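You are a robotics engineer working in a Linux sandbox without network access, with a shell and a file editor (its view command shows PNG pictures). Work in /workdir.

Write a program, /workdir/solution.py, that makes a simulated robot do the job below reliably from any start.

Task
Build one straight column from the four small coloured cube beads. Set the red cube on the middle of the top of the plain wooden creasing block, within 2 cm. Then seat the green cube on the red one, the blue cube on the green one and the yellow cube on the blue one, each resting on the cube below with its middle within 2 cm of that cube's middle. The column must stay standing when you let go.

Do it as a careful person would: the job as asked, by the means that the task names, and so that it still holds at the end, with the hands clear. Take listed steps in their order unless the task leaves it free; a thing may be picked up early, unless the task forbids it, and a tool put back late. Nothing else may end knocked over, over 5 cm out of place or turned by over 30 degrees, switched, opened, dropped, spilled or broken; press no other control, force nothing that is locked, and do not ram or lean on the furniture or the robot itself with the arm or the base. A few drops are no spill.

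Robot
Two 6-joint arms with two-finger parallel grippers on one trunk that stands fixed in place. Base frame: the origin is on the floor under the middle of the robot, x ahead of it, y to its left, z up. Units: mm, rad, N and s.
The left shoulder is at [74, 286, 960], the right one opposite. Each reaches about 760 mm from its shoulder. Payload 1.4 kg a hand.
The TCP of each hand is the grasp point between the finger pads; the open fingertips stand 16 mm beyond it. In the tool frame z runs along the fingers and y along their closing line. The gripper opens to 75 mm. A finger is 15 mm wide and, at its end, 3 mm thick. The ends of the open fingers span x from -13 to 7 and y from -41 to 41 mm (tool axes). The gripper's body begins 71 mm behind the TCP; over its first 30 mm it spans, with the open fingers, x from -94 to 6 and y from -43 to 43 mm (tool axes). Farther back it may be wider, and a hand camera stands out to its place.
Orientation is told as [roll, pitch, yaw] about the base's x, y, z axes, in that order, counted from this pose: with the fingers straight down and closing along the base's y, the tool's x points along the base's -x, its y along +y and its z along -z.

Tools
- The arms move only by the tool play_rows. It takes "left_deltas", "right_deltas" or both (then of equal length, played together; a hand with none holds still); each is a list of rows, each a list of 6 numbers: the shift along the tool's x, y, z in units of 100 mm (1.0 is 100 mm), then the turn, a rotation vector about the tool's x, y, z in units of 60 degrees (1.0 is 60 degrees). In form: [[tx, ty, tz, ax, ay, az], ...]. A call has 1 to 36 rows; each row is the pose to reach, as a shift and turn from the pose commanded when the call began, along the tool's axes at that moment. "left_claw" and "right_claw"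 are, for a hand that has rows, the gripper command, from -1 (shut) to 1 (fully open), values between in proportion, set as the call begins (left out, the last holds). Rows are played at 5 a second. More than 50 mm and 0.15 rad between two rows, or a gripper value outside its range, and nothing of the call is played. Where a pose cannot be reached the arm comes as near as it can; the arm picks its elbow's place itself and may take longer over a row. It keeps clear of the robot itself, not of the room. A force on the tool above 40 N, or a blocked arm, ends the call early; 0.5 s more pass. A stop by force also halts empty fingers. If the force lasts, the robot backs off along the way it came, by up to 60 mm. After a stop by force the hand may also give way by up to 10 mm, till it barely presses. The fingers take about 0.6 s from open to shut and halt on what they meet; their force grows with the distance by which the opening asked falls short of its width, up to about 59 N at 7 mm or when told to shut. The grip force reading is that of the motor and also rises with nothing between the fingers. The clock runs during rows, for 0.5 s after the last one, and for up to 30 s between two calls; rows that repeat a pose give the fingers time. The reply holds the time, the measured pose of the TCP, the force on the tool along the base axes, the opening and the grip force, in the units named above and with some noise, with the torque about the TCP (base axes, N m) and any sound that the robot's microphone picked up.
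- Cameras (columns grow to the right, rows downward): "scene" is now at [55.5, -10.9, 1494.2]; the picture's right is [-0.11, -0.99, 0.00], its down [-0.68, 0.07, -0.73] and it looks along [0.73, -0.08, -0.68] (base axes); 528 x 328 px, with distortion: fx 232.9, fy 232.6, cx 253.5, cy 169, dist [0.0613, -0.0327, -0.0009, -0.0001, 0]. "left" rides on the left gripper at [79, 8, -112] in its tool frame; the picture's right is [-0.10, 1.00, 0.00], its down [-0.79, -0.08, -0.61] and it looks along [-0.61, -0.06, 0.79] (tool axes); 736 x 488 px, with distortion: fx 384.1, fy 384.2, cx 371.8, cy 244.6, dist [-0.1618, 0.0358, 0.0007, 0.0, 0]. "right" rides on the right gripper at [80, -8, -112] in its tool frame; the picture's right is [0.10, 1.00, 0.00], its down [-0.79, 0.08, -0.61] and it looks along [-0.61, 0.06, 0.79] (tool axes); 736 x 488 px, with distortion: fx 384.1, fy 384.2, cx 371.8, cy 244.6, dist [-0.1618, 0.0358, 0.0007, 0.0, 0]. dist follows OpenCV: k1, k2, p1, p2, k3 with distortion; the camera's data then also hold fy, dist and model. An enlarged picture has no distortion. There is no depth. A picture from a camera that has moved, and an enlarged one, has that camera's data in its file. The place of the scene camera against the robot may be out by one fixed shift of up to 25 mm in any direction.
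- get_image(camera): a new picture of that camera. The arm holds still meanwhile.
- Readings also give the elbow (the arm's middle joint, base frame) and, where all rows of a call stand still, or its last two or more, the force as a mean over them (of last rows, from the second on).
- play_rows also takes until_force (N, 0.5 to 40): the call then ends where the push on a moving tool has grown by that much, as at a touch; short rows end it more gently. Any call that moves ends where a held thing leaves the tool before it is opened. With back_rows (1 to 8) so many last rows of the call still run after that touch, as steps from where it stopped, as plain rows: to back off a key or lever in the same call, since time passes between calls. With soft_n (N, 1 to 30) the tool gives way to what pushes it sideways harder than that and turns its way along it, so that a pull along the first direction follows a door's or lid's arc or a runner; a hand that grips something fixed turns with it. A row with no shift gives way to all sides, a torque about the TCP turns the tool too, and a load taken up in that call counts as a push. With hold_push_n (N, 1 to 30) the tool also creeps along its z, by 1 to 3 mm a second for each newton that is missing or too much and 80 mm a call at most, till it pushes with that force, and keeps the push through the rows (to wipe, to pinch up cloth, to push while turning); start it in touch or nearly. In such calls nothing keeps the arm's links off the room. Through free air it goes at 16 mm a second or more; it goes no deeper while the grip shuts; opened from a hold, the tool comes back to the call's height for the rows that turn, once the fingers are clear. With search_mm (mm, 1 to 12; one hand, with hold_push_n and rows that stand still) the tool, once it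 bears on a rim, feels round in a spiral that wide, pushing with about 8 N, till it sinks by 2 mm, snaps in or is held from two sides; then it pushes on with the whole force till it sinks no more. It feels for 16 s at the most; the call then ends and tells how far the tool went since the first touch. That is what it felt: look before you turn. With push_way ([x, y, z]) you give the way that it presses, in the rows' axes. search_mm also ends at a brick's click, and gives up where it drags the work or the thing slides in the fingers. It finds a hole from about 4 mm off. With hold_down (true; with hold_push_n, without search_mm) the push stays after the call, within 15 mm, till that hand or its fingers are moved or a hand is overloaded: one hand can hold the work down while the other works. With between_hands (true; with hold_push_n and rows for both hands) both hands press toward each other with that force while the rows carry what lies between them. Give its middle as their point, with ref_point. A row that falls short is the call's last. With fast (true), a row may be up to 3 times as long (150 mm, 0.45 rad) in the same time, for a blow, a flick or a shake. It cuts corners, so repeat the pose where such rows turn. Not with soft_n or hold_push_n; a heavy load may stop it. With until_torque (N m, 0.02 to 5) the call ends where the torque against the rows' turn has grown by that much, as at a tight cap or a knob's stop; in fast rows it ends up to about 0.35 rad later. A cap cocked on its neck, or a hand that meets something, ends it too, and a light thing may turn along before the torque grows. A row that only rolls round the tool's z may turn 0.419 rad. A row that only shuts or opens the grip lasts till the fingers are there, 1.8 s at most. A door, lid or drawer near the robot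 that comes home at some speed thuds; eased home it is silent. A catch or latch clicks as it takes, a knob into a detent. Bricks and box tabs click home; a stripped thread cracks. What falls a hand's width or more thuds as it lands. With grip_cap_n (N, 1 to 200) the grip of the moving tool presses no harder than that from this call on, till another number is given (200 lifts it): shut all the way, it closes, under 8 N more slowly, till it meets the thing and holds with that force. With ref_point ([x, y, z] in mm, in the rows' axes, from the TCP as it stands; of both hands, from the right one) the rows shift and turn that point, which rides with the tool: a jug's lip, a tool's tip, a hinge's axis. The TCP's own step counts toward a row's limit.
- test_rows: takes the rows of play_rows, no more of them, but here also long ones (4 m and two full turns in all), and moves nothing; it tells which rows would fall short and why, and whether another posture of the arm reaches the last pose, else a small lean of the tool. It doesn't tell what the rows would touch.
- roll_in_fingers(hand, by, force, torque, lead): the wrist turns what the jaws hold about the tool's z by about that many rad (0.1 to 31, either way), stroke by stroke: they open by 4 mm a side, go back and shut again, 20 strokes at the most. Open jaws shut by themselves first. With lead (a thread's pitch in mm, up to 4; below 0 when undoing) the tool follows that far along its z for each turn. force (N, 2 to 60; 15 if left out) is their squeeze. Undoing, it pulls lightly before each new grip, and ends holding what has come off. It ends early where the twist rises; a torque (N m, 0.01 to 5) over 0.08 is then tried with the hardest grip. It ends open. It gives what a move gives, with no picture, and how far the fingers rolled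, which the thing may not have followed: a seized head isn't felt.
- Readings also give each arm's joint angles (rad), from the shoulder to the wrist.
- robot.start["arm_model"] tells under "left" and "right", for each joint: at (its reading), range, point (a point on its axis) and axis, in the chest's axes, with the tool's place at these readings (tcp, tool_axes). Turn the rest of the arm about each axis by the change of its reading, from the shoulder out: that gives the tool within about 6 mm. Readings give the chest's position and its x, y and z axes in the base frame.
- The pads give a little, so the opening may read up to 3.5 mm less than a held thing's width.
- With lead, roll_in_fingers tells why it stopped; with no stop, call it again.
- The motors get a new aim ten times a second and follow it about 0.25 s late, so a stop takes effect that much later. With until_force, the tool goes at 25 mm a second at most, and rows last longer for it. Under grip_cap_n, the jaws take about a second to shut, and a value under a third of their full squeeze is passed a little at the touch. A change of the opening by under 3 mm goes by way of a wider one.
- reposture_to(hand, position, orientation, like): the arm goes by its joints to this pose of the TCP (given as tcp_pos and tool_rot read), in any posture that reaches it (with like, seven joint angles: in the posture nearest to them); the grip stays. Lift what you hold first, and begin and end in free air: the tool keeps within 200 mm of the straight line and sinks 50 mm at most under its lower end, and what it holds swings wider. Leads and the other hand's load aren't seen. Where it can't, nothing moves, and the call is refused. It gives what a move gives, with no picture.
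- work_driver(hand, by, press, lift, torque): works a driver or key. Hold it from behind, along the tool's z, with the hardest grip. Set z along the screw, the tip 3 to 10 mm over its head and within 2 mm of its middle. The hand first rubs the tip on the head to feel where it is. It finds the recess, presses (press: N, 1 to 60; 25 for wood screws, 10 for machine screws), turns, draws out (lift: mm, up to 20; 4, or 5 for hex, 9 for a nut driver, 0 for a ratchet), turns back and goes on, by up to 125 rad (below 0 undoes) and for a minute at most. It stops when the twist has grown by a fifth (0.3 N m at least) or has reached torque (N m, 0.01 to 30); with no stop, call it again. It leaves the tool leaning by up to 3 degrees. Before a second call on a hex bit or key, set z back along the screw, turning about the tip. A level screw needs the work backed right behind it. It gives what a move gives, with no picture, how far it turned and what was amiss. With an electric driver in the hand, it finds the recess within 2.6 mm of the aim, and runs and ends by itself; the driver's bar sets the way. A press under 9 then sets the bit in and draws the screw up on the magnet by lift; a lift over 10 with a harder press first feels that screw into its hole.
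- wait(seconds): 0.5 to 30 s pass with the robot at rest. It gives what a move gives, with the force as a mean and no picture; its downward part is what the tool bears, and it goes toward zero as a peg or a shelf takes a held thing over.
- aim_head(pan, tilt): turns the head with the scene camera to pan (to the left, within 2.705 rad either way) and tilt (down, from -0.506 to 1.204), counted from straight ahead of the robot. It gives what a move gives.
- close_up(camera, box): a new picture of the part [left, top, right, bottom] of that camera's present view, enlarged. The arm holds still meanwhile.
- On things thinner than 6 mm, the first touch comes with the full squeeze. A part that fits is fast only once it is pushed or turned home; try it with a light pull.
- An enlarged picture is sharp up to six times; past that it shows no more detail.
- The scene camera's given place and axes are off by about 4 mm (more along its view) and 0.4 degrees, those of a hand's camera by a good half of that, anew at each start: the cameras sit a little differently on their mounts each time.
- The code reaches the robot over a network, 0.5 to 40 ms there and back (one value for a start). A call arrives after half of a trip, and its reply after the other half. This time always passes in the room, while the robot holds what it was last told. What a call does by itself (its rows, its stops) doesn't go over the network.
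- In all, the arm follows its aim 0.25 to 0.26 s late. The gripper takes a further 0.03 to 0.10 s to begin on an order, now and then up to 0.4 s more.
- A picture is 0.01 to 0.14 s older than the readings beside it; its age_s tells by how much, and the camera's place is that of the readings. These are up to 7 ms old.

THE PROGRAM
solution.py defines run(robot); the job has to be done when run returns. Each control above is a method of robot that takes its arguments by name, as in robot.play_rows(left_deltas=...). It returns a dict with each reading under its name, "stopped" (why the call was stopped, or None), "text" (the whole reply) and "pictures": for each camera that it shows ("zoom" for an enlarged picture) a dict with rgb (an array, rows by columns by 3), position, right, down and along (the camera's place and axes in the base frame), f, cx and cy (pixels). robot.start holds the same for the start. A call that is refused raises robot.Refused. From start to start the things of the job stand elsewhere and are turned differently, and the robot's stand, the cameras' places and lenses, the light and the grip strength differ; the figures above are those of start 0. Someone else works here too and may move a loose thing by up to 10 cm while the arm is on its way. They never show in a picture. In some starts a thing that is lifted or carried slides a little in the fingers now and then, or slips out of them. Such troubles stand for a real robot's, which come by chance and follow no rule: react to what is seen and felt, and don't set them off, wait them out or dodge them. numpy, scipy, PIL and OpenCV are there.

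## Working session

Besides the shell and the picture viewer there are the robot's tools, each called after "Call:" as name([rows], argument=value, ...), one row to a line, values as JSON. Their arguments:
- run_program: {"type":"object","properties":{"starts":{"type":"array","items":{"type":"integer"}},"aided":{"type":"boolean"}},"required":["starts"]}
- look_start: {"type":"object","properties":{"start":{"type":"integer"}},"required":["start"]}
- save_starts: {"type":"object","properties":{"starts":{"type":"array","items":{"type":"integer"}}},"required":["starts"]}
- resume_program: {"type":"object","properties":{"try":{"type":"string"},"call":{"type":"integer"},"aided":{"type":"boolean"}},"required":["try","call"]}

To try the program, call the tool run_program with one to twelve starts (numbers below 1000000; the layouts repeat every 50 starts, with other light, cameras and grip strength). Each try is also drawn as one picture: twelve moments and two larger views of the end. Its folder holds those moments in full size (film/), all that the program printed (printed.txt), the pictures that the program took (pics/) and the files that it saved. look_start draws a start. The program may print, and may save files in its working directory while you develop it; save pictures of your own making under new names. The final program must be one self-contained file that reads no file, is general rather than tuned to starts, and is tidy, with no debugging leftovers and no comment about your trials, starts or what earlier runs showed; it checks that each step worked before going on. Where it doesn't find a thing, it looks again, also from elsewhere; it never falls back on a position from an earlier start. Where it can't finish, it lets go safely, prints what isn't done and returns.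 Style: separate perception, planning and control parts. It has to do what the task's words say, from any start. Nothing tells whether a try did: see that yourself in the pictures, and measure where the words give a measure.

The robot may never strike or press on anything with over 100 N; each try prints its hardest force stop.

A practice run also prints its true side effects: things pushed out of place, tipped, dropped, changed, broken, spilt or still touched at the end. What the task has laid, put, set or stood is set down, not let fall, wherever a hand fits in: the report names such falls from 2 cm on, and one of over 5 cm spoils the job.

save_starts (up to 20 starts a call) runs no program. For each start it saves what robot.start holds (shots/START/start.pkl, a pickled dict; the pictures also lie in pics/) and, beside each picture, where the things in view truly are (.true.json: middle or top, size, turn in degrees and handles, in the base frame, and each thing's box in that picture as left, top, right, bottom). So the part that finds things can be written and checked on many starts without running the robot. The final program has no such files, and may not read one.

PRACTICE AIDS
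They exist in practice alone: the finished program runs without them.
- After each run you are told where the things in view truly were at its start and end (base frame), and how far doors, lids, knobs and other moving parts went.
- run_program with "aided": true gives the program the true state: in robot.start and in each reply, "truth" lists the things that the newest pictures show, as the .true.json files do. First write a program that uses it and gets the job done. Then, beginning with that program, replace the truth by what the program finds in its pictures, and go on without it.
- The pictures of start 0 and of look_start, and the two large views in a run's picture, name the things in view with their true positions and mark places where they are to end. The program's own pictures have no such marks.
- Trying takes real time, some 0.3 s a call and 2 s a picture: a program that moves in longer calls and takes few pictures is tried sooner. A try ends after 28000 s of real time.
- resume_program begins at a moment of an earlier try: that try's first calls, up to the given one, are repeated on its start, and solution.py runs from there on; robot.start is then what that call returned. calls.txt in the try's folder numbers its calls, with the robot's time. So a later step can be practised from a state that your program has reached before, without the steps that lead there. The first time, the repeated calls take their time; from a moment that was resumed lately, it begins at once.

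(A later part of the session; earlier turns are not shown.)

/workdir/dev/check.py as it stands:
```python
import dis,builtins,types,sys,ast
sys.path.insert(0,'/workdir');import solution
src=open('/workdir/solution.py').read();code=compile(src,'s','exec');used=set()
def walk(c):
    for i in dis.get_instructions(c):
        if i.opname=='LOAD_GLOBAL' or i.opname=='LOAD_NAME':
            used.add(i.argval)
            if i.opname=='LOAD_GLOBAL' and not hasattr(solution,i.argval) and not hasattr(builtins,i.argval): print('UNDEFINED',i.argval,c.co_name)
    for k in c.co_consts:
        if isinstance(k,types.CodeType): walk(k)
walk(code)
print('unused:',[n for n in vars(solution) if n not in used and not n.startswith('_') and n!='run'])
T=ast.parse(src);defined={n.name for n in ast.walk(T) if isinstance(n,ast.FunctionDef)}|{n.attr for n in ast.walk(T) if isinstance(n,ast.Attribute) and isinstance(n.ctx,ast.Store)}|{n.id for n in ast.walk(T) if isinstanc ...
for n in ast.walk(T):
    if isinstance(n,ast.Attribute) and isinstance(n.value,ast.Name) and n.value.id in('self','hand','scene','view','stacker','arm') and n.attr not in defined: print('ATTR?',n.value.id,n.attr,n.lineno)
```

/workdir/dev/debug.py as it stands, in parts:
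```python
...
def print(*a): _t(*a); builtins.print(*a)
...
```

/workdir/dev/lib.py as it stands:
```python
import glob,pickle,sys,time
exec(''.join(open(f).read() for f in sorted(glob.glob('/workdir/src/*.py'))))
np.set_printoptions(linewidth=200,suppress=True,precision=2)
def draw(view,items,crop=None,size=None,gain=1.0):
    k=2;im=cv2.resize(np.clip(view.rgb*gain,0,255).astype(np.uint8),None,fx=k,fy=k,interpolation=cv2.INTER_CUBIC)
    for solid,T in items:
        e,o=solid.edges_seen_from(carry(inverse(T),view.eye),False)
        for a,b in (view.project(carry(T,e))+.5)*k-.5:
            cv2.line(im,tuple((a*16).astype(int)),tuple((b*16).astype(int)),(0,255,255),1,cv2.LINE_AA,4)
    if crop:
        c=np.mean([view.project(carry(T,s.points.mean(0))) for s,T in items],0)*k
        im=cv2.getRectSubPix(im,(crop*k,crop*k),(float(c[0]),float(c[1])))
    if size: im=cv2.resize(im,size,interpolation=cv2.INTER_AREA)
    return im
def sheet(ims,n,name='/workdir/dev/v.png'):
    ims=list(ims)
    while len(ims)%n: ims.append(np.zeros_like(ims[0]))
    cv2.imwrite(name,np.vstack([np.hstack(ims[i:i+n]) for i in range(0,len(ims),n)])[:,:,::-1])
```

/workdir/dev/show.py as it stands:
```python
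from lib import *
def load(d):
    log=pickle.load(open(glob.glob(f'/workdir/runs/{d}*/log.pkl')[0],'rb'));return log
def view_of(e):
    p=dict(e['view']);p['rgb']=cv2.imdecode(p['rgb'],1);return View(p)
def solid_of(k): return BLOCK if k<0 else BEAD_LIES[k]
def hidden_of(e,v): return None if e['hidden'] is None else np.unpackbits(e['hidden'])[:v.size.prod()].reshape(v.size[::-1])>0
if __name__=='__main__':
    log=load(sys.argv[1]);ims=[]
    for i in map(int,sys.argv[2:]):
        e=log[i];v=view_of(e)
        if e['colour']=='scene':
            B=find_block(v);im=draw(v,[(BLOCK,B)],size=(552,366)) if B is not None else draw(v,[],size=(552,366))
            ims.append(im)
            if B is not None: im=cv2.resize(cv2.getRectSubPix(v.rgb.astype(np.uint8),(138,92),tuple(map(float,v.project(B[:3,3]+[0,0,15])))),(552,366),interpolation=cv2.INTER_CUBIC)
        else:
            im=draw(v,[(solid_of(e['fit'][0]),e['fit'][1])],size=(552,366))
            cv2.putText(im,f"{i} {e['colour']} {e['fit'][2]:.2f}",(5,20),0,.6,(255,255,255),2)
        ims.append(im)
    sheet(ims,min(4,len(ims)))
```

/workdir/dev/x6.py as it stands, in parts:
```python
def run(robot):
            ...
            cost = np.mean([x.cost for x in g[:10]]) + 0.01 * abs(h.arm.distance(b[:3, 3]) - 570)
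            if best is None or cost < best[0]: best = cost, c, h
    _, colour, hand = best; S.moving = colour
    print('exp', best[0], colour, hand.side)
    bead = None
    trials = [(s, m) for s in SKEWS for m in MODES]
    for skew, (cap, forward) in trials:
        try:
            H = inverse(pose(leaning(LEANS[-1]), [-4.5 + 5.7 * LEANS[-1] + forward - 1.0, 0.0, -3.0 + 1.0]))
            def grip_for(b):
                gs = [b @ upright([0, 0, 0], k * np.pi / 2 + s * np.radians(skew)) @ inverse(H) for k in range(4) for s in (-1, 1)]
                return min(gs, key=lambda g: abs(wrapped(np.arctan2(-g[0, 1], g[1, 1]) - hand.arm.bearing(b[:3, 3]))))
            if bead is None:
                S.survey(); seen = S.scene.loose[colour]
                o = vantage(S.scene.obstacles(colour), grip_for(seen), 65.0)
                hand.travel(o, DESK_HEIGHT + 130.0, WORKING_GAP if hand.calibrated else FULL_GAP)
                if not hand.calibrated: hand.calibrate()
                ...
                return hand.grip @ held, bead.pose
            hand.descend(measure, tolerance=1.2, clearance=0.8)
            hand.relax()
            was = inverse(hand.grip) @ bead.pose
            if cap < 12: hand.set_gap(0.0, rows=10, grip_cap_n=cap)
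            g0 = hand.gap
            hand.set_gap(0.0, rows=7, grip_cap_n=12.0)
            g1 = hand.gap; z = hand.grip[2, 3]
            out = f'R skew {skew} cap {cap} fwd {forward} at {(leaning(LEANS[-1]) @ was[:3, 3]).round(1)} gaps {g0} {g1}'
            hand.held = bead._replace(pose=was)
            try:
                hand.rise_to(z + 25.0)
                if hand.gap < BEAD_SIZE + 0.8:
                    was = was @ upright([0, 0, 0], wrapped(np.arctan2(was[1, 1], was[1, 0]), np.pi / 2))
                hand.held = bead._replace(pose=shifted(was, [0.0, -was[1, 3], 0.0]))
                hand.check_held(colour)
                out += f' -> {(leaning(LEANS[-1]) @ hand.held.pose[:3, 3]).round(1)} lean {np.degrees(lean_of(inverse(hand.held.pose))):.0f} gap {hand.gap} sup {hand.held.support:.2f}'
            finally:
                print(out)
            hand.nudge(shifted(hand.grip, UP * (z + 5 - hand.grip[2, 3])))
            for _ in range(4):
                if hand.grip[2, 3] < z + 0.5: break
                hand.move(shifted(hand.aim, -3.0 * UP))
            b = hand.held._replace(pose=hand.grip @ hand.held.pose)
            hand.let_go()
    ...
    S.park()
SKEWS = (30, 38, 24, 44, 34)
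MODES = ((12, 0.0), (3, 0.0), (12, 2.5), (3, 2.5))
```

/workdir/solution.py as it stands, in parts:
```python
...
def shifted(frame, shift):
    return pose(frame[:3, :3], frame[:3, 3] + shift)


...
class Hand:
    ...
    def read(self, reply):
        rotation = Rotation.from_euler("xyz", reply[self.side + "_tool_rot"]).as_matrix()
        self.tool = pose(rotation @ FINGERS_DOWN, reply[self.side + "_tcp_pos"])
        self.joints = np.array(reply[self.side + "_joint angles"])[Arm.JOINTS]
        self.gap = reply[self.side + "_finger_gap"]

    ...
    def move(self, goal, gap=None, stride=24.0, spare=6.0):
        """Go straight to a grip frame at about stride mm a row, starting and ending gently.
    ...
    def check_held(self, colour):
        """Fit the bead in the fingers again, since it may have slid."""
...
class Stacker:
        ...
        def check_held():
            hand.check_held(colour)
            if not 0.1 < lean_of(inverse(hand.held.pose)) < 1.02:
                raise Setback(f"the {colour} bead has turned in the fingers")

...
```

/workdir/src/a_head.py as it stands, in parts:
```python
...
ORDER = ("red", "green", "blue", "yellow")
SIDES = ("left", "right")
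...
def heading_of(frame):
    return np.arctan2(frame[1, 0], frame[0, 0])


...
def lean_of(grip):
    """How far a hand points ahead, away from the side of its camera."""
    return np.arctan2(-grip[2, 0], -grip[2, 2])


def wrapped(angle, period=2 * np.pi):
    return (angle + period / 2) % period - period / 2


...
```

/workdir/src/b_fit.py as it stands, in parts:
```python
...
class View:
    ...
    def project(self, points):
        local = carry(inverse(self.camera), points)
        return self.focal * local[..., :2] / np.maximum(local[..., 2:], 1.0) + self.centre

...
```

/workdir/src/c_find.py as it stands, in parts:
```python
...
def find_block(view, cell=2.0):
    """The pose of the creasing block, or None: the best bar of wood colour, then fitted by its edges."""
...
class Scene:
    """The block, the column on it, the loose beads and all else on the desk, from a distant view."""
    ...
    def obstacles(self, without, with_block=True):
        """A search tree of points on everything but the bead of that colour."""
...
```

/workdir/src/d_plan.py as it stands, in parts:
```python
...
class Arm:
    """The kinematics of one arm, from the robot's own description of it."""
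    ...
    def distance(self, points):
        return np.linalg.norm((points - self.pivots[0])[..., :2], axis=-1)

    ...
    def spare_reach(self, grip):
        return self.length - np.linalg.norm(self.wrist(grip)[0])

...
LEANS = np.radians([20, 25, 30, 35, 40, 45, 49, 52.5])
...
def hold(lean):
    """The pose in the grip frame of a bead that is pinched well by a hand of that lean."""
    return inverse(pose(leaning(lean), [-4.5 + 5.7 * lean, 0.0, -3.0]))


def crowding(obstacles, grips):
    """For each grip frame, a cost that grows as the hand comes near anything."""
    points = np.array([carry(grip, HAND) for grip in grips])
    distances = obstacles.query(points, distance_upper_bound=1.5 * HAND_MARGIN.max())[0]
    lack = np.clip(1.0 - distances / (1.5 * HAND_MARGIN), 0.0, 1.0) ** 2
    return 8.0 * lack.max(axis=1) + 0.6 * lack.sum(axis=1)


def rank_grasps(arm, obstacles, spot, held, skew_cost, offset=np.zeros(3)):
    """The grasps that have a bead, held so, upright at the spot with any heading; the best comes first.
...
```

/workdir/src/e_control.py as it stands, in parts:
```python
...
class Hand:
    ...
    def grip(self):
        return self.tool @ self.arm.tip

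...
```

Call:
run_program(starts=[83,64], aided=true)

```text
start 83: the program ran to its end; ended at 91 s after 91 calls; force stops 0; side effects: bead yellow on the floor; bead yellow was dropped, not set down; picture: runs/028_start83/film.png
truly, at the start (base frame, mm): bead middle [406.0, -194.0, 746.0], turned 19.0 degrees; creasing block middle [395.0, -59.0, 752.0], turned 111.0 degrees; bead middle [595.0, -40.0, 746.0], turned -179.0 degrees; bead middle [378.0, -143.0, 746.0], turned -33.0 degrees; bead middle [561.0, -359.0, 746.0], turned 141.0 degrees; rubber stamp middle [470.0, -33.0, 777.0], turned -82.0 degrees; sticker tin lid middle [695.0, -322.0, 868.0], turned -80.0 degrees; ink pad middle [604.0, 40.0, 746.0], turned -90.0 degrees; sticker tin middle [695.0, -322.0, 800.0], turned -80.0 degrees; glue stick cap middle [715.0, -240.0, 822.0], turned -80.0 degrees
truly, at the end (base frame, mm): bead middle [406.0, -194.0, 746.0], turned 19.0 degrees; creasing block middle [395.0, -59.0, 752.0], turned 111.0 degrees; bead middle [595.0, -40.0, 746.0], turned -179.0 degrees; bead middle [378.0, -143.0, 746.0], turned -33.0 degrees; bead middle [551.0, -369.0, 6.0], turned 142.0 degrees; folded note middle [371.0, 530.0, 744.0]; pencil middle [629.0, 389.0, 827.0], turned -89.0 degrees; colored pencil middle [629.0, 373.0, 827.0], turned -91.0 degrees; colored pencil middle [629.0, 381.0, 826.0], turned -90.0 degrees; pencil pot middle [611.0, 381.0, 788.0], turned -90.0 degrees; eraser middle [613.0, 337.0, 749.0], turned -34.0 degrees; tape spool middle [633.0, 289.0, 784.0], turned -20.0 degrees; tape roll middle [629.0, 290.0, 783.0], turned -20.0 degrees; sticker tin lid middle [695.0, -322.0, 868.0], turned -80.0 degrees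; pen cap middle [596.0, 259.0, 745.0], turned -158.0 degrees; tape dispenser middle [632.0, 288.0, 768.0], turned -20.0 degrees
exp 0.6573677903124764 yellow right
R side 1 fwd 1.0 at [0.5 1.5 3.4] skew -30 -> -7 bead [-1. 22.  1.] hand [-1. 35. -0.] k0 sup 0.92
R side -1 fwd 1.0 at [ 0.7 -1.3  2.7] skew -30 -> -3 bead [ 3. 22. -0.] hand [ 1. 34.  1.] k0 sup 0.92
Setback nothing yellow of the right shape is where it was seen
Traceback (most recent call last):
  File "solution.py", line 1433, in run
    real_run(Spy())
    ~~~~~~~~^^^^^^^
  File "solution.py", line 1309, in run
    S.survey(); seen = S.scene.loose[colour]
                       ~~~~~~~~~~~~~^^^^^^^^
KeyError: 'yellow'

start 64: the program ran to its end; ended at 352 s after 345 calls; force stops 0; side effects: none; picture: runs/028_start64/film.png
truly, at the start (base frame, mm): bead middle [480.0, 114.0, 746.0], turned -78.0 degrees; creasing block middle [537.0, -221.0, 752.0], turned -169.0 degrees; bead middle [691.0, -61.0, 746.0], turned -25.0 degrees; bead middle [416.0, -203.0, 746.0], turned 60.0 degrees; bead middle [535.0, -43.0, 746.0], turned -118.0 degrees; folded note middle [471.0, 530.0, 744.0]; rubber stamp middle [570.0, 18.0, 777.0], turned -82.0 degrees
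truly, at the end (base frame, mm): bead middle [525.0, 102.0, 746.0], turned -28.0 degrees; creasing block middle [537.0, -221.0, 752.0], turned -169.0 degrees; bead middle [691.0, -61.0, 746.0], turned -25.0 degrees; bead middle [416.0, -203.0, 746.0], turned 60.0 degrees; bead middle [535.0, -43.0, 746.0], turned -118.0 degrees; folded note middle [471.0, 530.0, 744.0]; pencil middle [729.0, 389.0, 827.0], turned -89.0 degrees; colored pencil middle [729.0, 373.0, 827.0], turned -91.0 degrees; colored pencil middle [729.0, 381.0, 826.0], turned -90.0 degrees; pencil pot middle [711.0, 381.0, 788.0], turned -90.0 degrees
truly, parts that move: ink pad lid turns from 0 (shut) to 178 (open) degrees: 178 at the start, 178 to 178 on the way, 178 at the end; top desk pedestal drawer slides from 0 (shut) to 325 (open) mm: 0 at the start, 0 to 0 on the way, 0 at the end
exp 0.46730432957322005 red right
R side 1 fwd 1.0 at [1.2 0.6 2.3] skew -30 -> -9 bead [-1. 21.  1.] hand [-2. 34. -2.] k0 sup 0.89
R side -1 fwd 1.0 at [-1.4 -1.9  2.5] skew -30 -> -12 bead [ 2. 21.  1.] hand [ 5. 34.  2.] k0 sup 0.93
R side 1 fwd 3.5 at [-1.9  0.5  3.9] skew 30 -> 23 bead [-0. 17.  1.] hand [ 1. 18. -1.] k0 sup 0.89
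R side -1 fwd 3.5 at [-3.4 -0.6  2.3] skew 30 -> 36 bead [-8. 23.  1.] hand [ 5. 37.  3.] k0 sup 0.88
R side 1 fwd 1.0 at [ 0.4 -0.9  2.8] skew 38 -> 34 bead [ 0. 20.  1.] hand [-0. 22. -2.] k0 sup 0.90
R side -1 fwd 1.0 at [ 1.1 -0.5  4.6] skew 38 -> 30 bead [ 2. 22.  1.] hand [ 2. 31.  0.] k0 sup 0.88
R side 1 fwd 3.5 at [-3.8 -0.6  2.3] skew -37 -> -32 bead [-2. 24.  1.] hand [ 1. 24. -2.] k0 sup 0.91
R side -1 fwd 3.5 at [-3.3  0.6  2.5] skew -37 -> -26 bead [ 3. 27.  1.] hand [ 4. 35.  0.] k0 sup 0.89
R side 1 fwd 1.0 at [0.5 0.7 5.3] skew 22 -> 0 bead [-1. 18.  1.] hand [ 5. 25.  0.] k0 sup 0.91
R side -1 fwd 1.0 at [-0.2 -0.9  2.9] skew -22 -> -0 bead [ 2. 18.  1.] hand [ 0. 31. -2.] k0 sup 0.89
R side 1 fwd 3.5 at [-3.7  0.4  2.8] skew 22 -> -0 bead [-2. 22.  0.] hand [ 2. 33. -2.] k0 sup 0.89
R side -1 fwd 3.5 at [-2.  -1.4  3.5] skew -22 -> -0 bead [ 2. 18.  1.] hand [ 2. 31. -1.] k0 sup 0.88
R side 1 fwd 1.0 at [-0.5 -0.8  2.5] skew 45 -> -45 bead [-0. 21.  1.] hand [ 1. 23. -2.] k0 sup 0.87
R side -1 fwd 1.0 at [-0.2  0.3  3.8] skew 44 -> 43 bead [ 1. 27.  1.] hand [-1. 38. -0.] k0 sup 0.90
R side 1 fwd 3.5 at [-2.4 -0.2  2.8] skew 43 -> 44 bead [ 0. 19.  1.] hand [ 1. 18. -1.] k0 sup 0.86
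R side -1 fwd 3.5 at [-2.9 -0.1  3.1] skew 44 -> 43 bead [ 1. 28.  1.] hand [ 4. 37.  2.] k0 sup 0.89
```

```bash
cd /workdir/dev && cat > t25.py <<'EOF'
from show import *
import os
runs={}
for d in sorted(glob.glob('/workdir/runs/0*')):
    n=int(os.path.basename(d)[:3])
    if 14<=n<27 and os.path.exists(d+'/log.pkl') and n not in (21,22,23,24): runs[int(d.split('start')[1])%50]=d
ims=[]
for lay,c in ((0,'yellow'),(9,'green'),(14,'green'),(15,'green'),(21,'green'),(22,'green'),(22,'yellow'),(23,'green'),(26,'green'),(33,'green')):
    log=pickle.load(open(runs[lay]+'/log.pkl','rb'));e=[e for e in log if e['colour']=='scene'][0];v=view_of(e)
    s=pickle.load(open(f'/workdir/shots/{lay}/start.pkl','rb'));arms=[Arm(s,x) for x in SIDES]
    B=find_block(v);sc=Scene(v,B,0,{k:[] for k in ORDER});b=sc.loose[c];ob=sc.obstacles(c)
    ims.append(cv2.resize(cv2.getRectSubPix(v.rgb.astype(np.uint8),(400,400),tuple(map(float,v.project(b[:3,3]-[50,0,0])))),(400,400)))
    print(lay,c,b[:2,3].round())
    for a in arms:
        G=[g for l in LEANS for g in rank_grasps(a,ob,b,hold(l),0.0)];out=[]
        for k in range(7):
            gs=[g for g in G if round(abs(np.degrees(wrapped(np.arctan2(-g.grip[0,1],g.grip[1,1])-heading_of(b),np.pi/2)))/7.5)==k]
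            g=min(gs,key=lambda g:g.cost)
            out.append(f'{g.cost:.1f}(c{crowding(ob,[g.grip])[0]:.1f} s{a.spare_reach(g.grip):.0f} l{np.degrees(lean_of(g.grip)):.0f})' if g.cost<30 else '-')
        print('   ',a.side[0],round(a.distance(b[:3,3])),' '.join(out))
sheet(ims,5)
EOF
rm -f v.png; python3 t25.py
```

```text
0 yellow [ 737. -168.]
    l 823 - - - - - - -
    r 689 - 23.1(c0.0 s-14 l53) 8.2(c0.0 s-2 l53) 3.1(c0.0 s8 l53) 1.3(c0.0 s14 l53) 3.1(c2.0 s18 l53) 5.1(c1.9 s7 l49)
9 green [476. 105.]
    l 460 2.8(c2.5 s211 l53) 1.2(c1.0 s225 l53) 0.3(c0.2 s235 l53) 0.0(c0.0 s243 l53) 0.0(c0.0 s247 l53) 0.3(c0.3 s248 l53) 1.1(c1.1 s246 l53)
    r 581 2.7(c2.5 s98 l53) 1.4(c1.0 s84 l53) 0.8(c0.2 s67 l53) 0.7(c0.0 s46 l53) 1.8(c0.0 s23 l53) 14.7(c0.4 s-5 l49) 20.1(c20.0 s123 l53)
14 green [710. -57.]
    l 742 - - - - - - -
    r 694 - - - 6.8(c2.6 s4 l53) 3.1(c1.0 s10 l53) 1.5(c0.2 s13 l53) 1.3(c0.0 s14 l53)
15 green [401. 175.]
    l 363 3.8(c3.7 s327 l52) 2.7(c2.5 s315 l52) 1.6(c1.3 s299 l52) 1.0(c0.5 s279 l52) 0.8(c0.1 s256 l52) 0.9(c0.0 s229 l49) 1.2(c0.0 s203 l52)
    r 585 16.3(c15.0 s14 l25) 15.4(c15.2 s37 l30) 14.2(c14.0 s36 l30) 12.3(c10.9 s13 l25) 12.9(c12.8 s50 l35) 11.5(c11.3 s43 l35) 10.5(c10.0 s35 l35)
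21 green [505.  46.]
    l 512 10.3(c10.3 s195 l53) 7.9(c7.8 s191 l53) 5.2(c5.1 s185 l53) 4.5(c4.3 s165 l49) 1.9(c1.6 s163 l53) 0.7(c0.3 s147 l53) 1.3(c0.7 s129 l53)
    r 564 11.3(c10.3 s39 l53) 8.6(c7.8 s63 l53) 5.6(c5.1 s83 l53) 4.7(c4.3 s92 l49) 1.9(c1.6 s115 l53) 0.4(c0.3 s127 l53) 0.7(c0.7 s136 l53)
22 green [704. -18.]
    l 718 - 29.8(c3.4 s-17 l53) 22.4(c1.7 s-12 l53) 25.3(c7.1 s-10 l53) 27.8(c8.9 s-11 l52) - -
    r 703 27.6(c5.5 s-11 l53) 28.2(c4.8 s-14 l49) 13.3(c8.5 s2 l53) 12.1(c8.2 s5 l53) 12.0(c7.9 s4 l53) 11.1(c6.0 s1 l53) 28.5(c3.4 s-16 l49)
22 yellow [719. -58.]
    l 750 - - - - - - -
    r 703 - 27.7(c4.5 s-12 l53) 28.6(c4.5 s-15 l49) 10.0(c5.1 s2 l53) 10.2(c6.4 s5 l53) 7.3(c3.5 s5 l53) 4.8(c0.0 s2 l53)
23 green [627.  15.]
    l 635 6.9(c5.4 s19 l49) 4.9(c3.6 s21 l45) 4.2(c4.0 s44 l49) 5.0(c5.0 s64 l53) 5.5(c5.4 s70 l53) 7.0(c7.0 s70 l53) 6.8(c6.8 s73 l53)
    r 649 4.7(c4.1 s29 l45) 4.2(c3.8 s33 l45) 4.2(c4.2 s48 l49) 2.9(c2.9 s46 l49) 2.5(c1.9 s28 l45) 2.2(c1.2 s21 l45) 2.8(c1.8 s24 l49)
26 green [619.  23.]
    l 624 1.9(c1.2 s29 l40) 0.4(c0.0 s37 l45) 1.1(c0.1 s26 l45) 1.7(c0.9 s34 l52) 0.4(c0.1 s49 l52) 0.3(c0.1 s52 l49) 2.3(c1.6 s30 l40)
    r 646 4.1(c2.4 s12 l45) 1.1(c0.0 s22 l45) 0.7(c0.1 s29 l45) 0.3(c0.0 s34 l45) 0.0(c0.0 s51 l49) 0.0(c0.0 s62 l53) 0.0(c0.0 s47 l49)
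33 green [606. -55.]
    l 651 16.1(c14.7 s16 l45) 13.7(c12.8 s23 l45) 11.8(c11.1 s28 l45) 8.6(c8.6 s45 l49) 8.6(c8.6 s56 l53) 7.6(c7.5 s53 l53) 7.9(c7.8 s48 l53)
    r 599 14.1(c13.8 s45 l40) 13.1(c12.8 s50 l45) 11.9(c11.1 s36 l45) 9.8(c8.8 s34 l53) 6.9(c6.9 s98 l49) 5.3(c5.3 s108 l53) 7.1(c7.1 s104 l53)
```

View /workdir/dev/v.png

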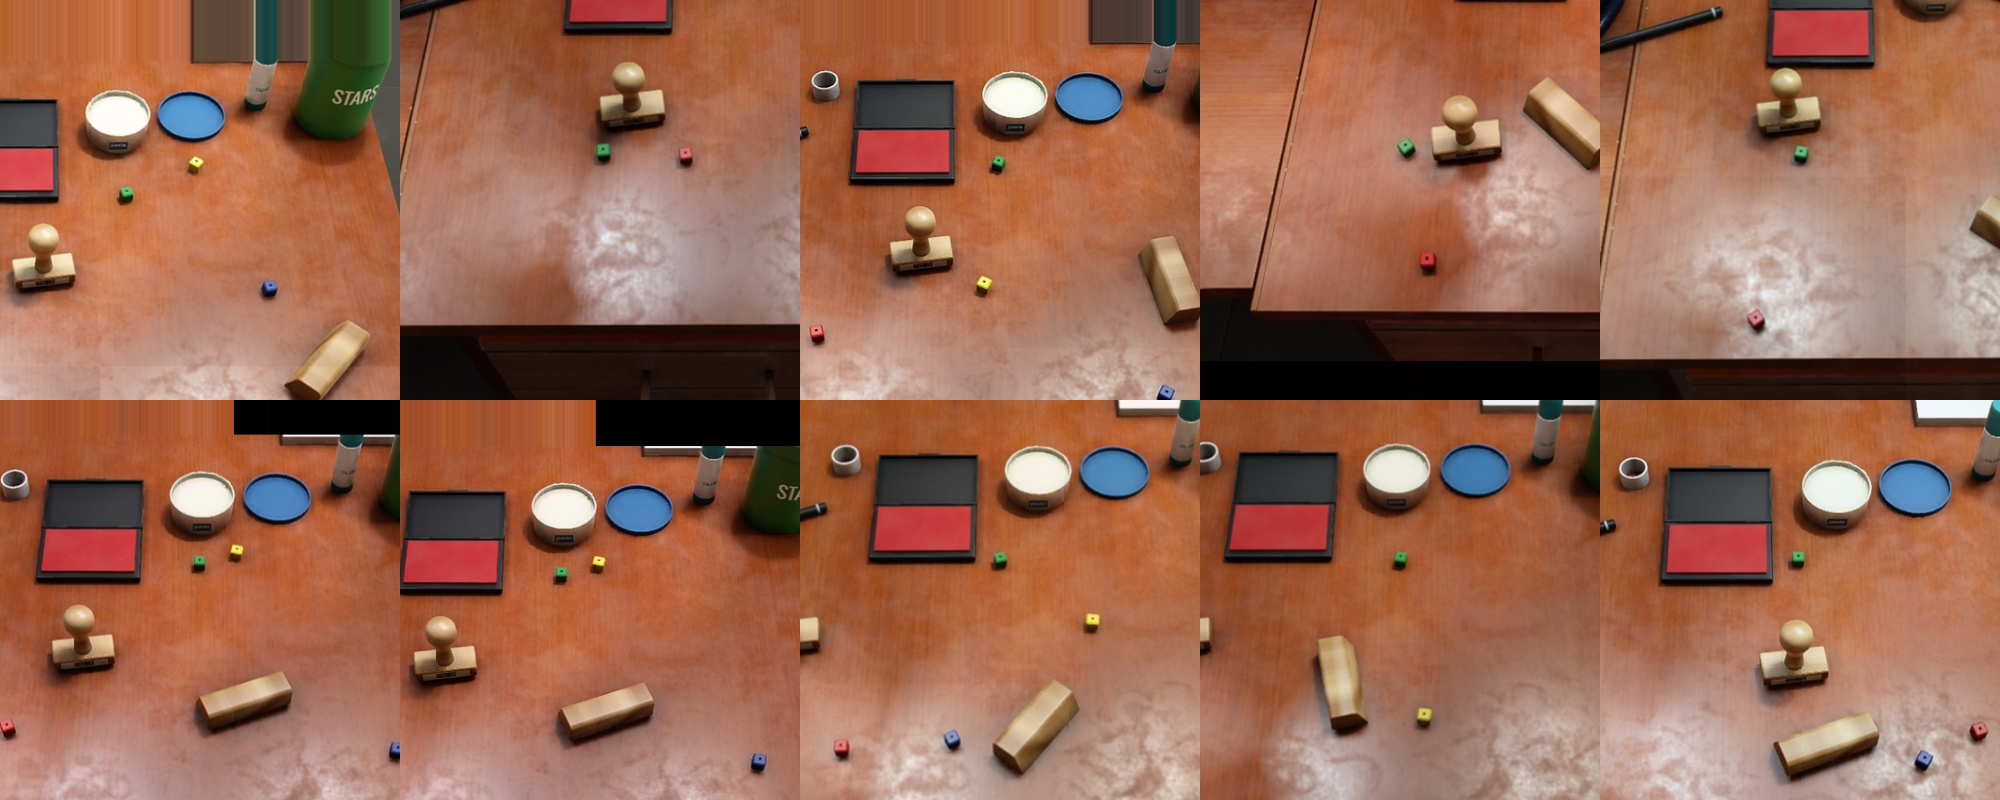

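```bash
cd /workdir/dev && python3 - <<'EOF'
s=open('x6.py').read()
s=s.replace("forward - 1.0, 0.0, -3.0 + 1.0]","forward, 0.0, -5.2]")
s=s.replace("SKEWS = (30, 38, 24, 44, 34)","SKEWS = (30, 38, 24, 44, 34, 27, 41, 32, 20, 36)").replace("MODES = ((12, 0.0), (3, 0.0), (12, 2.5), (3, 2.5))","MODES = ((12, 0.0), (12, 2.5))")
s=s.replace("                hand.check_held(colour)\n","                if hand.gap > 13: hand.move(shifted(hand.aim, [-30, 0, 0])); hand.move(shifted(hand.aim, [30, 0, 0]))\n                hand.check_held(colour)\n")
s=s.replace("R skew {skew} cap {cap} fwd","R {skew} fwd").replace("gaps {g0} {g1}","gap {g1}")
open('x6.py','w').write(s)
EOF
cd /workdir && cat src/*.py dev/x6.py dev/debug.py > solution.py && python3 dev/check.py
```

```text
unused: ['time']
```

Call:
run_program(starts=[64,76], aided=true)

```text
start 64: the program ran to its end; ended at 641 s after 557 calls; force stops 0; side effects: none; picture: runs/029_start64/film.png
truly, at the start (base frame, mm): bead middle [480.0, 114.0, 746.0], turned -78.0 degrees; creasing block middle [537.0, -221.0, 752.0], turned -169.0 degrees; bead middle [691.0, -61.0, 746.0], turned -25.0 degrees; bead middle [416.0, -203.0, 746.0], turned 60.0 degrees; bead middle [535.0, -43.0, 746.0], turned -118.0 degrees; folded note middle [471.0, 530.0, 744.0]; rubber stamp middle [570.0, 18.0, 777.0], turned -82.0 degrees
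truly, at the end (base frame, mm): bead middle [481.0, 124.0, 746.0], turned 23.0 degrees; creasing block middle [537.0, -221.0, 752.0], turned -169.0 degrees; bead middle [691.0, -61.0, 746.0], turned -25.0 degrees; bead middle [416.0, -203.0, 746.0], turned 60.0 degrees; bead middle [535.0, -43.0, 746.0], turned -118.0 degrees; folded note middle [471.0, 530.0, 744.0]; pencil middle [729.0, 389.0, 827.0], turned -89.0 degrees; colored pencil middle [729.0, 373.0, 827.0], turned -91.0 degrees; colored pencil middle [729.0, 381.0, 826.0], turned -90.0 degrees; pencil pot middle [711.0, 381.0, 788.0], turned -90.0 degrees
truly, parts that move: ink pad lid turns from 0 (shut) to 178 (open) degrees: 178 at the start, 178 to 178 on the way, 178 at the end; top desk pedestal drawer slides from 0 (shut) to 325 (open) mm: 0 at the start, 0 to 0 on the way, 0 at the end
exp 0.4666521264352399 red right
R 30 fwd 0.0 at [-0.6  0.1  3.8] gap 0.0
Setback the red bead is not in the fingers
R 30 fwd 2.5 at [-2.5  0.1  4.7] gap 11.5 -> [-10.6   0.4   3.9] lean 56 gap 11.5 sup 0.78
R 38 fwd 0.0 at [-3.1  1.4  3.2] gap 15.8
Setback the right arm was stopped: stopped in row 4 (right hand): the held thing left the tool; the commanded pose is now the measured one
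R 38 fwd 2.5 at [-4.1  0.4  4.1] gap 16.3 -> [-3.5  0.1  5.1] lean 53 gap 16.3 sup 0.92
R 24 fwd 0.0 at [-0.3  0.2  4.5] gap 11.3 -> [-8.9  0.2  5.3] lean 52 gap 11.3 sup 0.94
R 24 fwd 2.5 at [-4.2 -1.   4.5] gap 11.4 -> [5.6 0.  5.1] lean 52 gap 11.4 sup 0.91
R 44 fwd 0.0 at [-3.3 -0.8  2.6] gap 15.8 -> [-2.1  0.1  3.5] lean 51 gap 15.8 sup 0.96
R 44 fwd 2.5 at [-3.5 -1.8  4.6] gap 16.1 -> [-2.7  0.1  5.6] lean 53 gap 16.1 sup 0.97
R 34 fwd 0.0 at [-0.6 -1.   3.7] gap 15.4 -> [-0.   0.1  5.2] lean 50 gap 15.4 sup 0.96
R 34 fwd 2.5 at [-4.2 -0.5  3.2] gap 15.9 -> [-3.1  0.1  4.3] lean 54 gap 15.9 sup 0.95
R 27 fwd 0.0 at [-1.7 -1.7  3.8] gap 11.4 -> [-1.5  0.1  4.8] lean 52 gap 11.4 sup 0.93
R 27 fwd 2.5 at [-3.5  1.3  4.3] gap 11.5 -> [-14.9   0.5   5.1] lean 52 gap 11.5 sup 0.96
R 41 fwd 0.0 at [-1.9  0.7  4.2] gap 16.2 -> [-0.7  0.1  5.6] lean 53 gap 16.2 sup 0.89
R 41 fwd 2.5 at [-2.4  0.5  4.6] gap 16.1 -> [-1.6  0.1  5.5] lean 52 gap 16.1 sup 0.93
R 32 fwd 0.0 at [-1.9 -0.3  4.7] gap 15.5 -> [-0.3  0.1  5.5] lean 52 gap 15.5 sup 0.96
R 32 fwd 2.5 at [-1.7 -0.1  4.6] gap 15.5 -> [-0.7  0.1  5.5] lean 53 gap 15.5 sup 0.96
R 20 fwd 0.0 at [-1.5  2.2  3.7] gap 11.2 -> [2.1 0.1 4.4] lean 53 gap 11.2 sup 0.92
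R 20 fwd 2.5 at [-2.2  1.2  4.5] gap 11.7 -> [-0.   0.1  5.1] lean 56 gap 11.7 sup 0.86
R 36 fwd 0.0 at [-1.   0.1  4.2] gap 0.0
Setback the red bead is not in the fingers
R 36 fwd 2.5 at [-3.1  1.   4.3] gap 16.3 -> [-2.7  0.1  5.5] lean 53 gap 16.3 sup 0.90

start 76: the program ran to its end; ended at 624 s after 517 calls; force stops 0; side effects: none; picture: runs/029_start76/film.png
truly, at the start (base frame, mm): bead middle [394.0, 250.0, 746.0], turned 71.0 degrees; creasing block middle [469.0, 67.0, 752.0], turned 12.0 degrees; bead middle [616.0, 15.0, 746.0], turned -11.0 degrees; bead middle [344.0, -18.0, 746.0], turned 8.0 degrees; bead middle [435.0, -9.0, 746.0], turned 171.0 degrees; rubber stamp middle [520.0, 225.0, 777.0], turned -82.0 degrees
truly, at the end (base frame, mm): bead middle [394.0, 250.0, 746.0], turned 71.0 degrees; creasing block middle [469.0, 67.0, 752.0], turned 12.0 degrees; bead middle [616.0, 15.0, 746.0], turned -11.0 degrees; bead middle [344.0, -18.0, 746.0], turned 8.0 degrees; bead middle [426.0, -14.0, 746.0], turned 150.0 degrees; folded note middle [421.0, 630.0, 744.0]; rubber stamp middle [520.0, 225.0, 777.0], turned -82.0 degrees; colored pencil middle [679.0, 473.0, 827.0], turned -91.0 degrees; colored pencil middle [679.0, 481.0, 826.0], turned -90.0 degrees; pencil middle [679.0, 489.0, 827.0], turned -89.0 degrees; pencil pot middle [661.0, 481.0, 788.0], turned -90.0 degrees; pen cap middle [646.0, 359.0, 745.0], turned -158.0 degrees; tape roll middle [679.0, 390.0, 783.0], turned -20.0 degrees; eraser middle [663.0, 437.0, 749.0], turned -34.0 degrees; tape dispenser middle [682.0, 388.0, 768.0], turned -20.0 degrees; black pen middle [668.0, 304.0, 745.0], turned -158.0 degrees
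truly, parts that move: top desk pedestal drawer slides from 0 (shut) to 325 (open) mm: 0 at the start, 0 to 0 on the way, 0 at the end; ink pad lid turns from 0 (shut) to 178 (open) degrees: 178 at the start, 178 to 178 on the way, 178 at the end
exp 1.1198778770542759 yellow right
Setback nothing yellow of the right shape is where it was seen
Setback nothing yellow of the right shape is where it was seen
R 38 fwd 0.0 at [-1.3  0.3  4.2] gap 16.4 -> [ 1.5 -4.   4.4] lean 56 gap 16.4 sup 0.55
Setback nothing yellow of the right shape is where it was seen
Setback nothing yellow of the right shape is where it was seen
Setback nothing yellow of the right shape is where it was seen
Setback nothing yellow of the right shape is where it was seen
Setback nothing yellow of the right shape is where it was seen
Setback nothing yellow of the right shape is where it was seen
Setback nothing yellow of the right shape is where it was seen
Setback nothing yellow of the right shape is where it was seen
Setback nothing yellow of the right shape is where it was seen
Setback nothing yellow of the right shape is where it was seen
Setback nothing yellow of the right shape is where it was seen
Setback nothing yellow of the right shape is where it was seen
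Setback nothing yellow of the right shape is where it was seen
Setback nothing yellow of the right shape is where it was seen
R 20 fwd 2.5 at [-3.3  0.8  4.3] gap 11.5 -> [-7.2  0.1  4.8] lean 52 gap 11.5 sup 0.93
Setback nothing yellow of the right shape is where it was seen
Setback nothing yellow of the right shape is where it was seen
```

```bash
cd /workdir/dev && grep -E "fit#|Setback|> error" ../runs/029_start76/trace.txt | head -24 | cut -c1-140; rm -f v.png; python3 show.py 029_start76 1 2 3 4 5 6 7 8
```

```text
    fit#2 yellow k0 sup 0.89 at [444.4 -15.3 742.3] d [  8.6 -14.4 -23.7] tilt [-1.   3.2] drot [-3.2 -1.2 -5.1] f871
    fit#3 yellow k0 sup 0.91 at [443.2 -15.5 743.4] d [-1.2 -0.2  1.1] tilt [-0.5  3.4] drot [-0.2  0.5  0.9] f2025
    fit#4 yellow k0 sup 0.91 at [442.7  -8.3 740.1] d [-0.5  7.1 -3.4] tilt [-0.3  3.4] drot [ 0.   0.2 -1.1] f2141
  > error [ 5.7 -6.  37.4] rot [ 0.6 -0.9  0.5]
    fit#5 yellow k0 sup 0.92 at [440.7  -4.4 740.4] d [-1.9  4.   0.3] tilt [-0.4  3.4] drot [-0.  -0.1  0. ] f2241
  > error [-0.1 -3.3 13.3] rot [-0.3  0.3  0.6]
    fit#6 yellow k0 sup 0.59 at [440.5  -4.3 740. ] d [-0.3  0.1 -0.4] tilt [-0.8  2.2] drot [ 1.2 -0.5 -0.9] f2266
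  > error [-0.7  0.4  6.5] rot [-1.6  0.5  1. ]
    fit#7 yellow k0 sup 0.33 at [441.6  -6.  739.8] d [ 1.1 -1.7 -0.2] tilt [-1.8  1.2] drot [ 1.  -1.  -0.4] f2276
    fit#8 yellow k0 sup 0.45 at [442.4  -3.6 740.1] d [1.9 0.7 0.1] tilt [1.4 6.5] drot [ -4.4  -0.1 -30. ] f1073
    fit#9 yellow k0 sup 0.40 at [440.8  -5.9 740.5] d [-1.6 -2.4  0.4] tilt [1.6 6.8] drot [-0.3  0.  -1.2] f2271
Setback nothing yellow of the right shape is where it was seen
    fit#11 yellow k0 sup 0.91 at [443.3 -14.4 743.2] d [  7.5 -13.5 -22.8] tilt [-0.9  3.1] drot [-3.1 -1.  -4.8] f855
    fit#12 yellow k0 sup 0.91 at [442.9 -14.2 743.4] d [-0.4  0.1  0.2] tilt [-0.6  3.5] drot [-0.3  0.3  0.1] f2045
    fit#13 yellow k0 sup 0.93 at [442.4  -8.  740.5] d [-0.5  6.3 -2.9] tilt [-0.3  3.4] drot [ 0.1  0.2 -0.8] f2136
  > error [ 5.6 -5.1 36.9] rot [ 0.5 -0.7 -0. ]
    fit#14 yellow k0 sup 0.91 at [440.8  -4.5 740.8] d [-1.6  3.5  0.3] tilt [-0.4  3.4] drot [ 0.  -0.1 -0.1] f2212
  > error [ 0.2 -2.7 14.5] rot [-0.2 -0.2  0.7]
    fit#15 yellow k0 sup 0.92 at [440.5  -3.8 741.4] d [-0.3  0.7  0.6] tilt [-0.4  3.4] drot [0. 0. 0.] f2233
  > error [1.8 1.2 7.6] rot [ 0.1 -0.1  0.1]
    fit#16 yellow k0 sup 0.66 at [440.5  -3.6 741.3] d [ 0.1  0.2 -0.1] tilt [-0.4  3.4] drot [-0.1  0.   0. ] f2271
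  > error [-1.2 -1.3  1.4] rot [-0.1  0.1  0.1]
    fit#17 yellow k0 sup 0.36 at [441.   -3.9 740.9] d [ 0.5 -0.2 -0.4] tilt [-0.4  3.4] drot [-0.  -0.   0.2] f2254
    fit#18 yellow k0 sup 0.52 at [441.5  -3.4 740.7] d [ 0.9  0.3 -0.6] tilt [0.1 4.3] drot [-0.9  0.5  0.3] f1070
```

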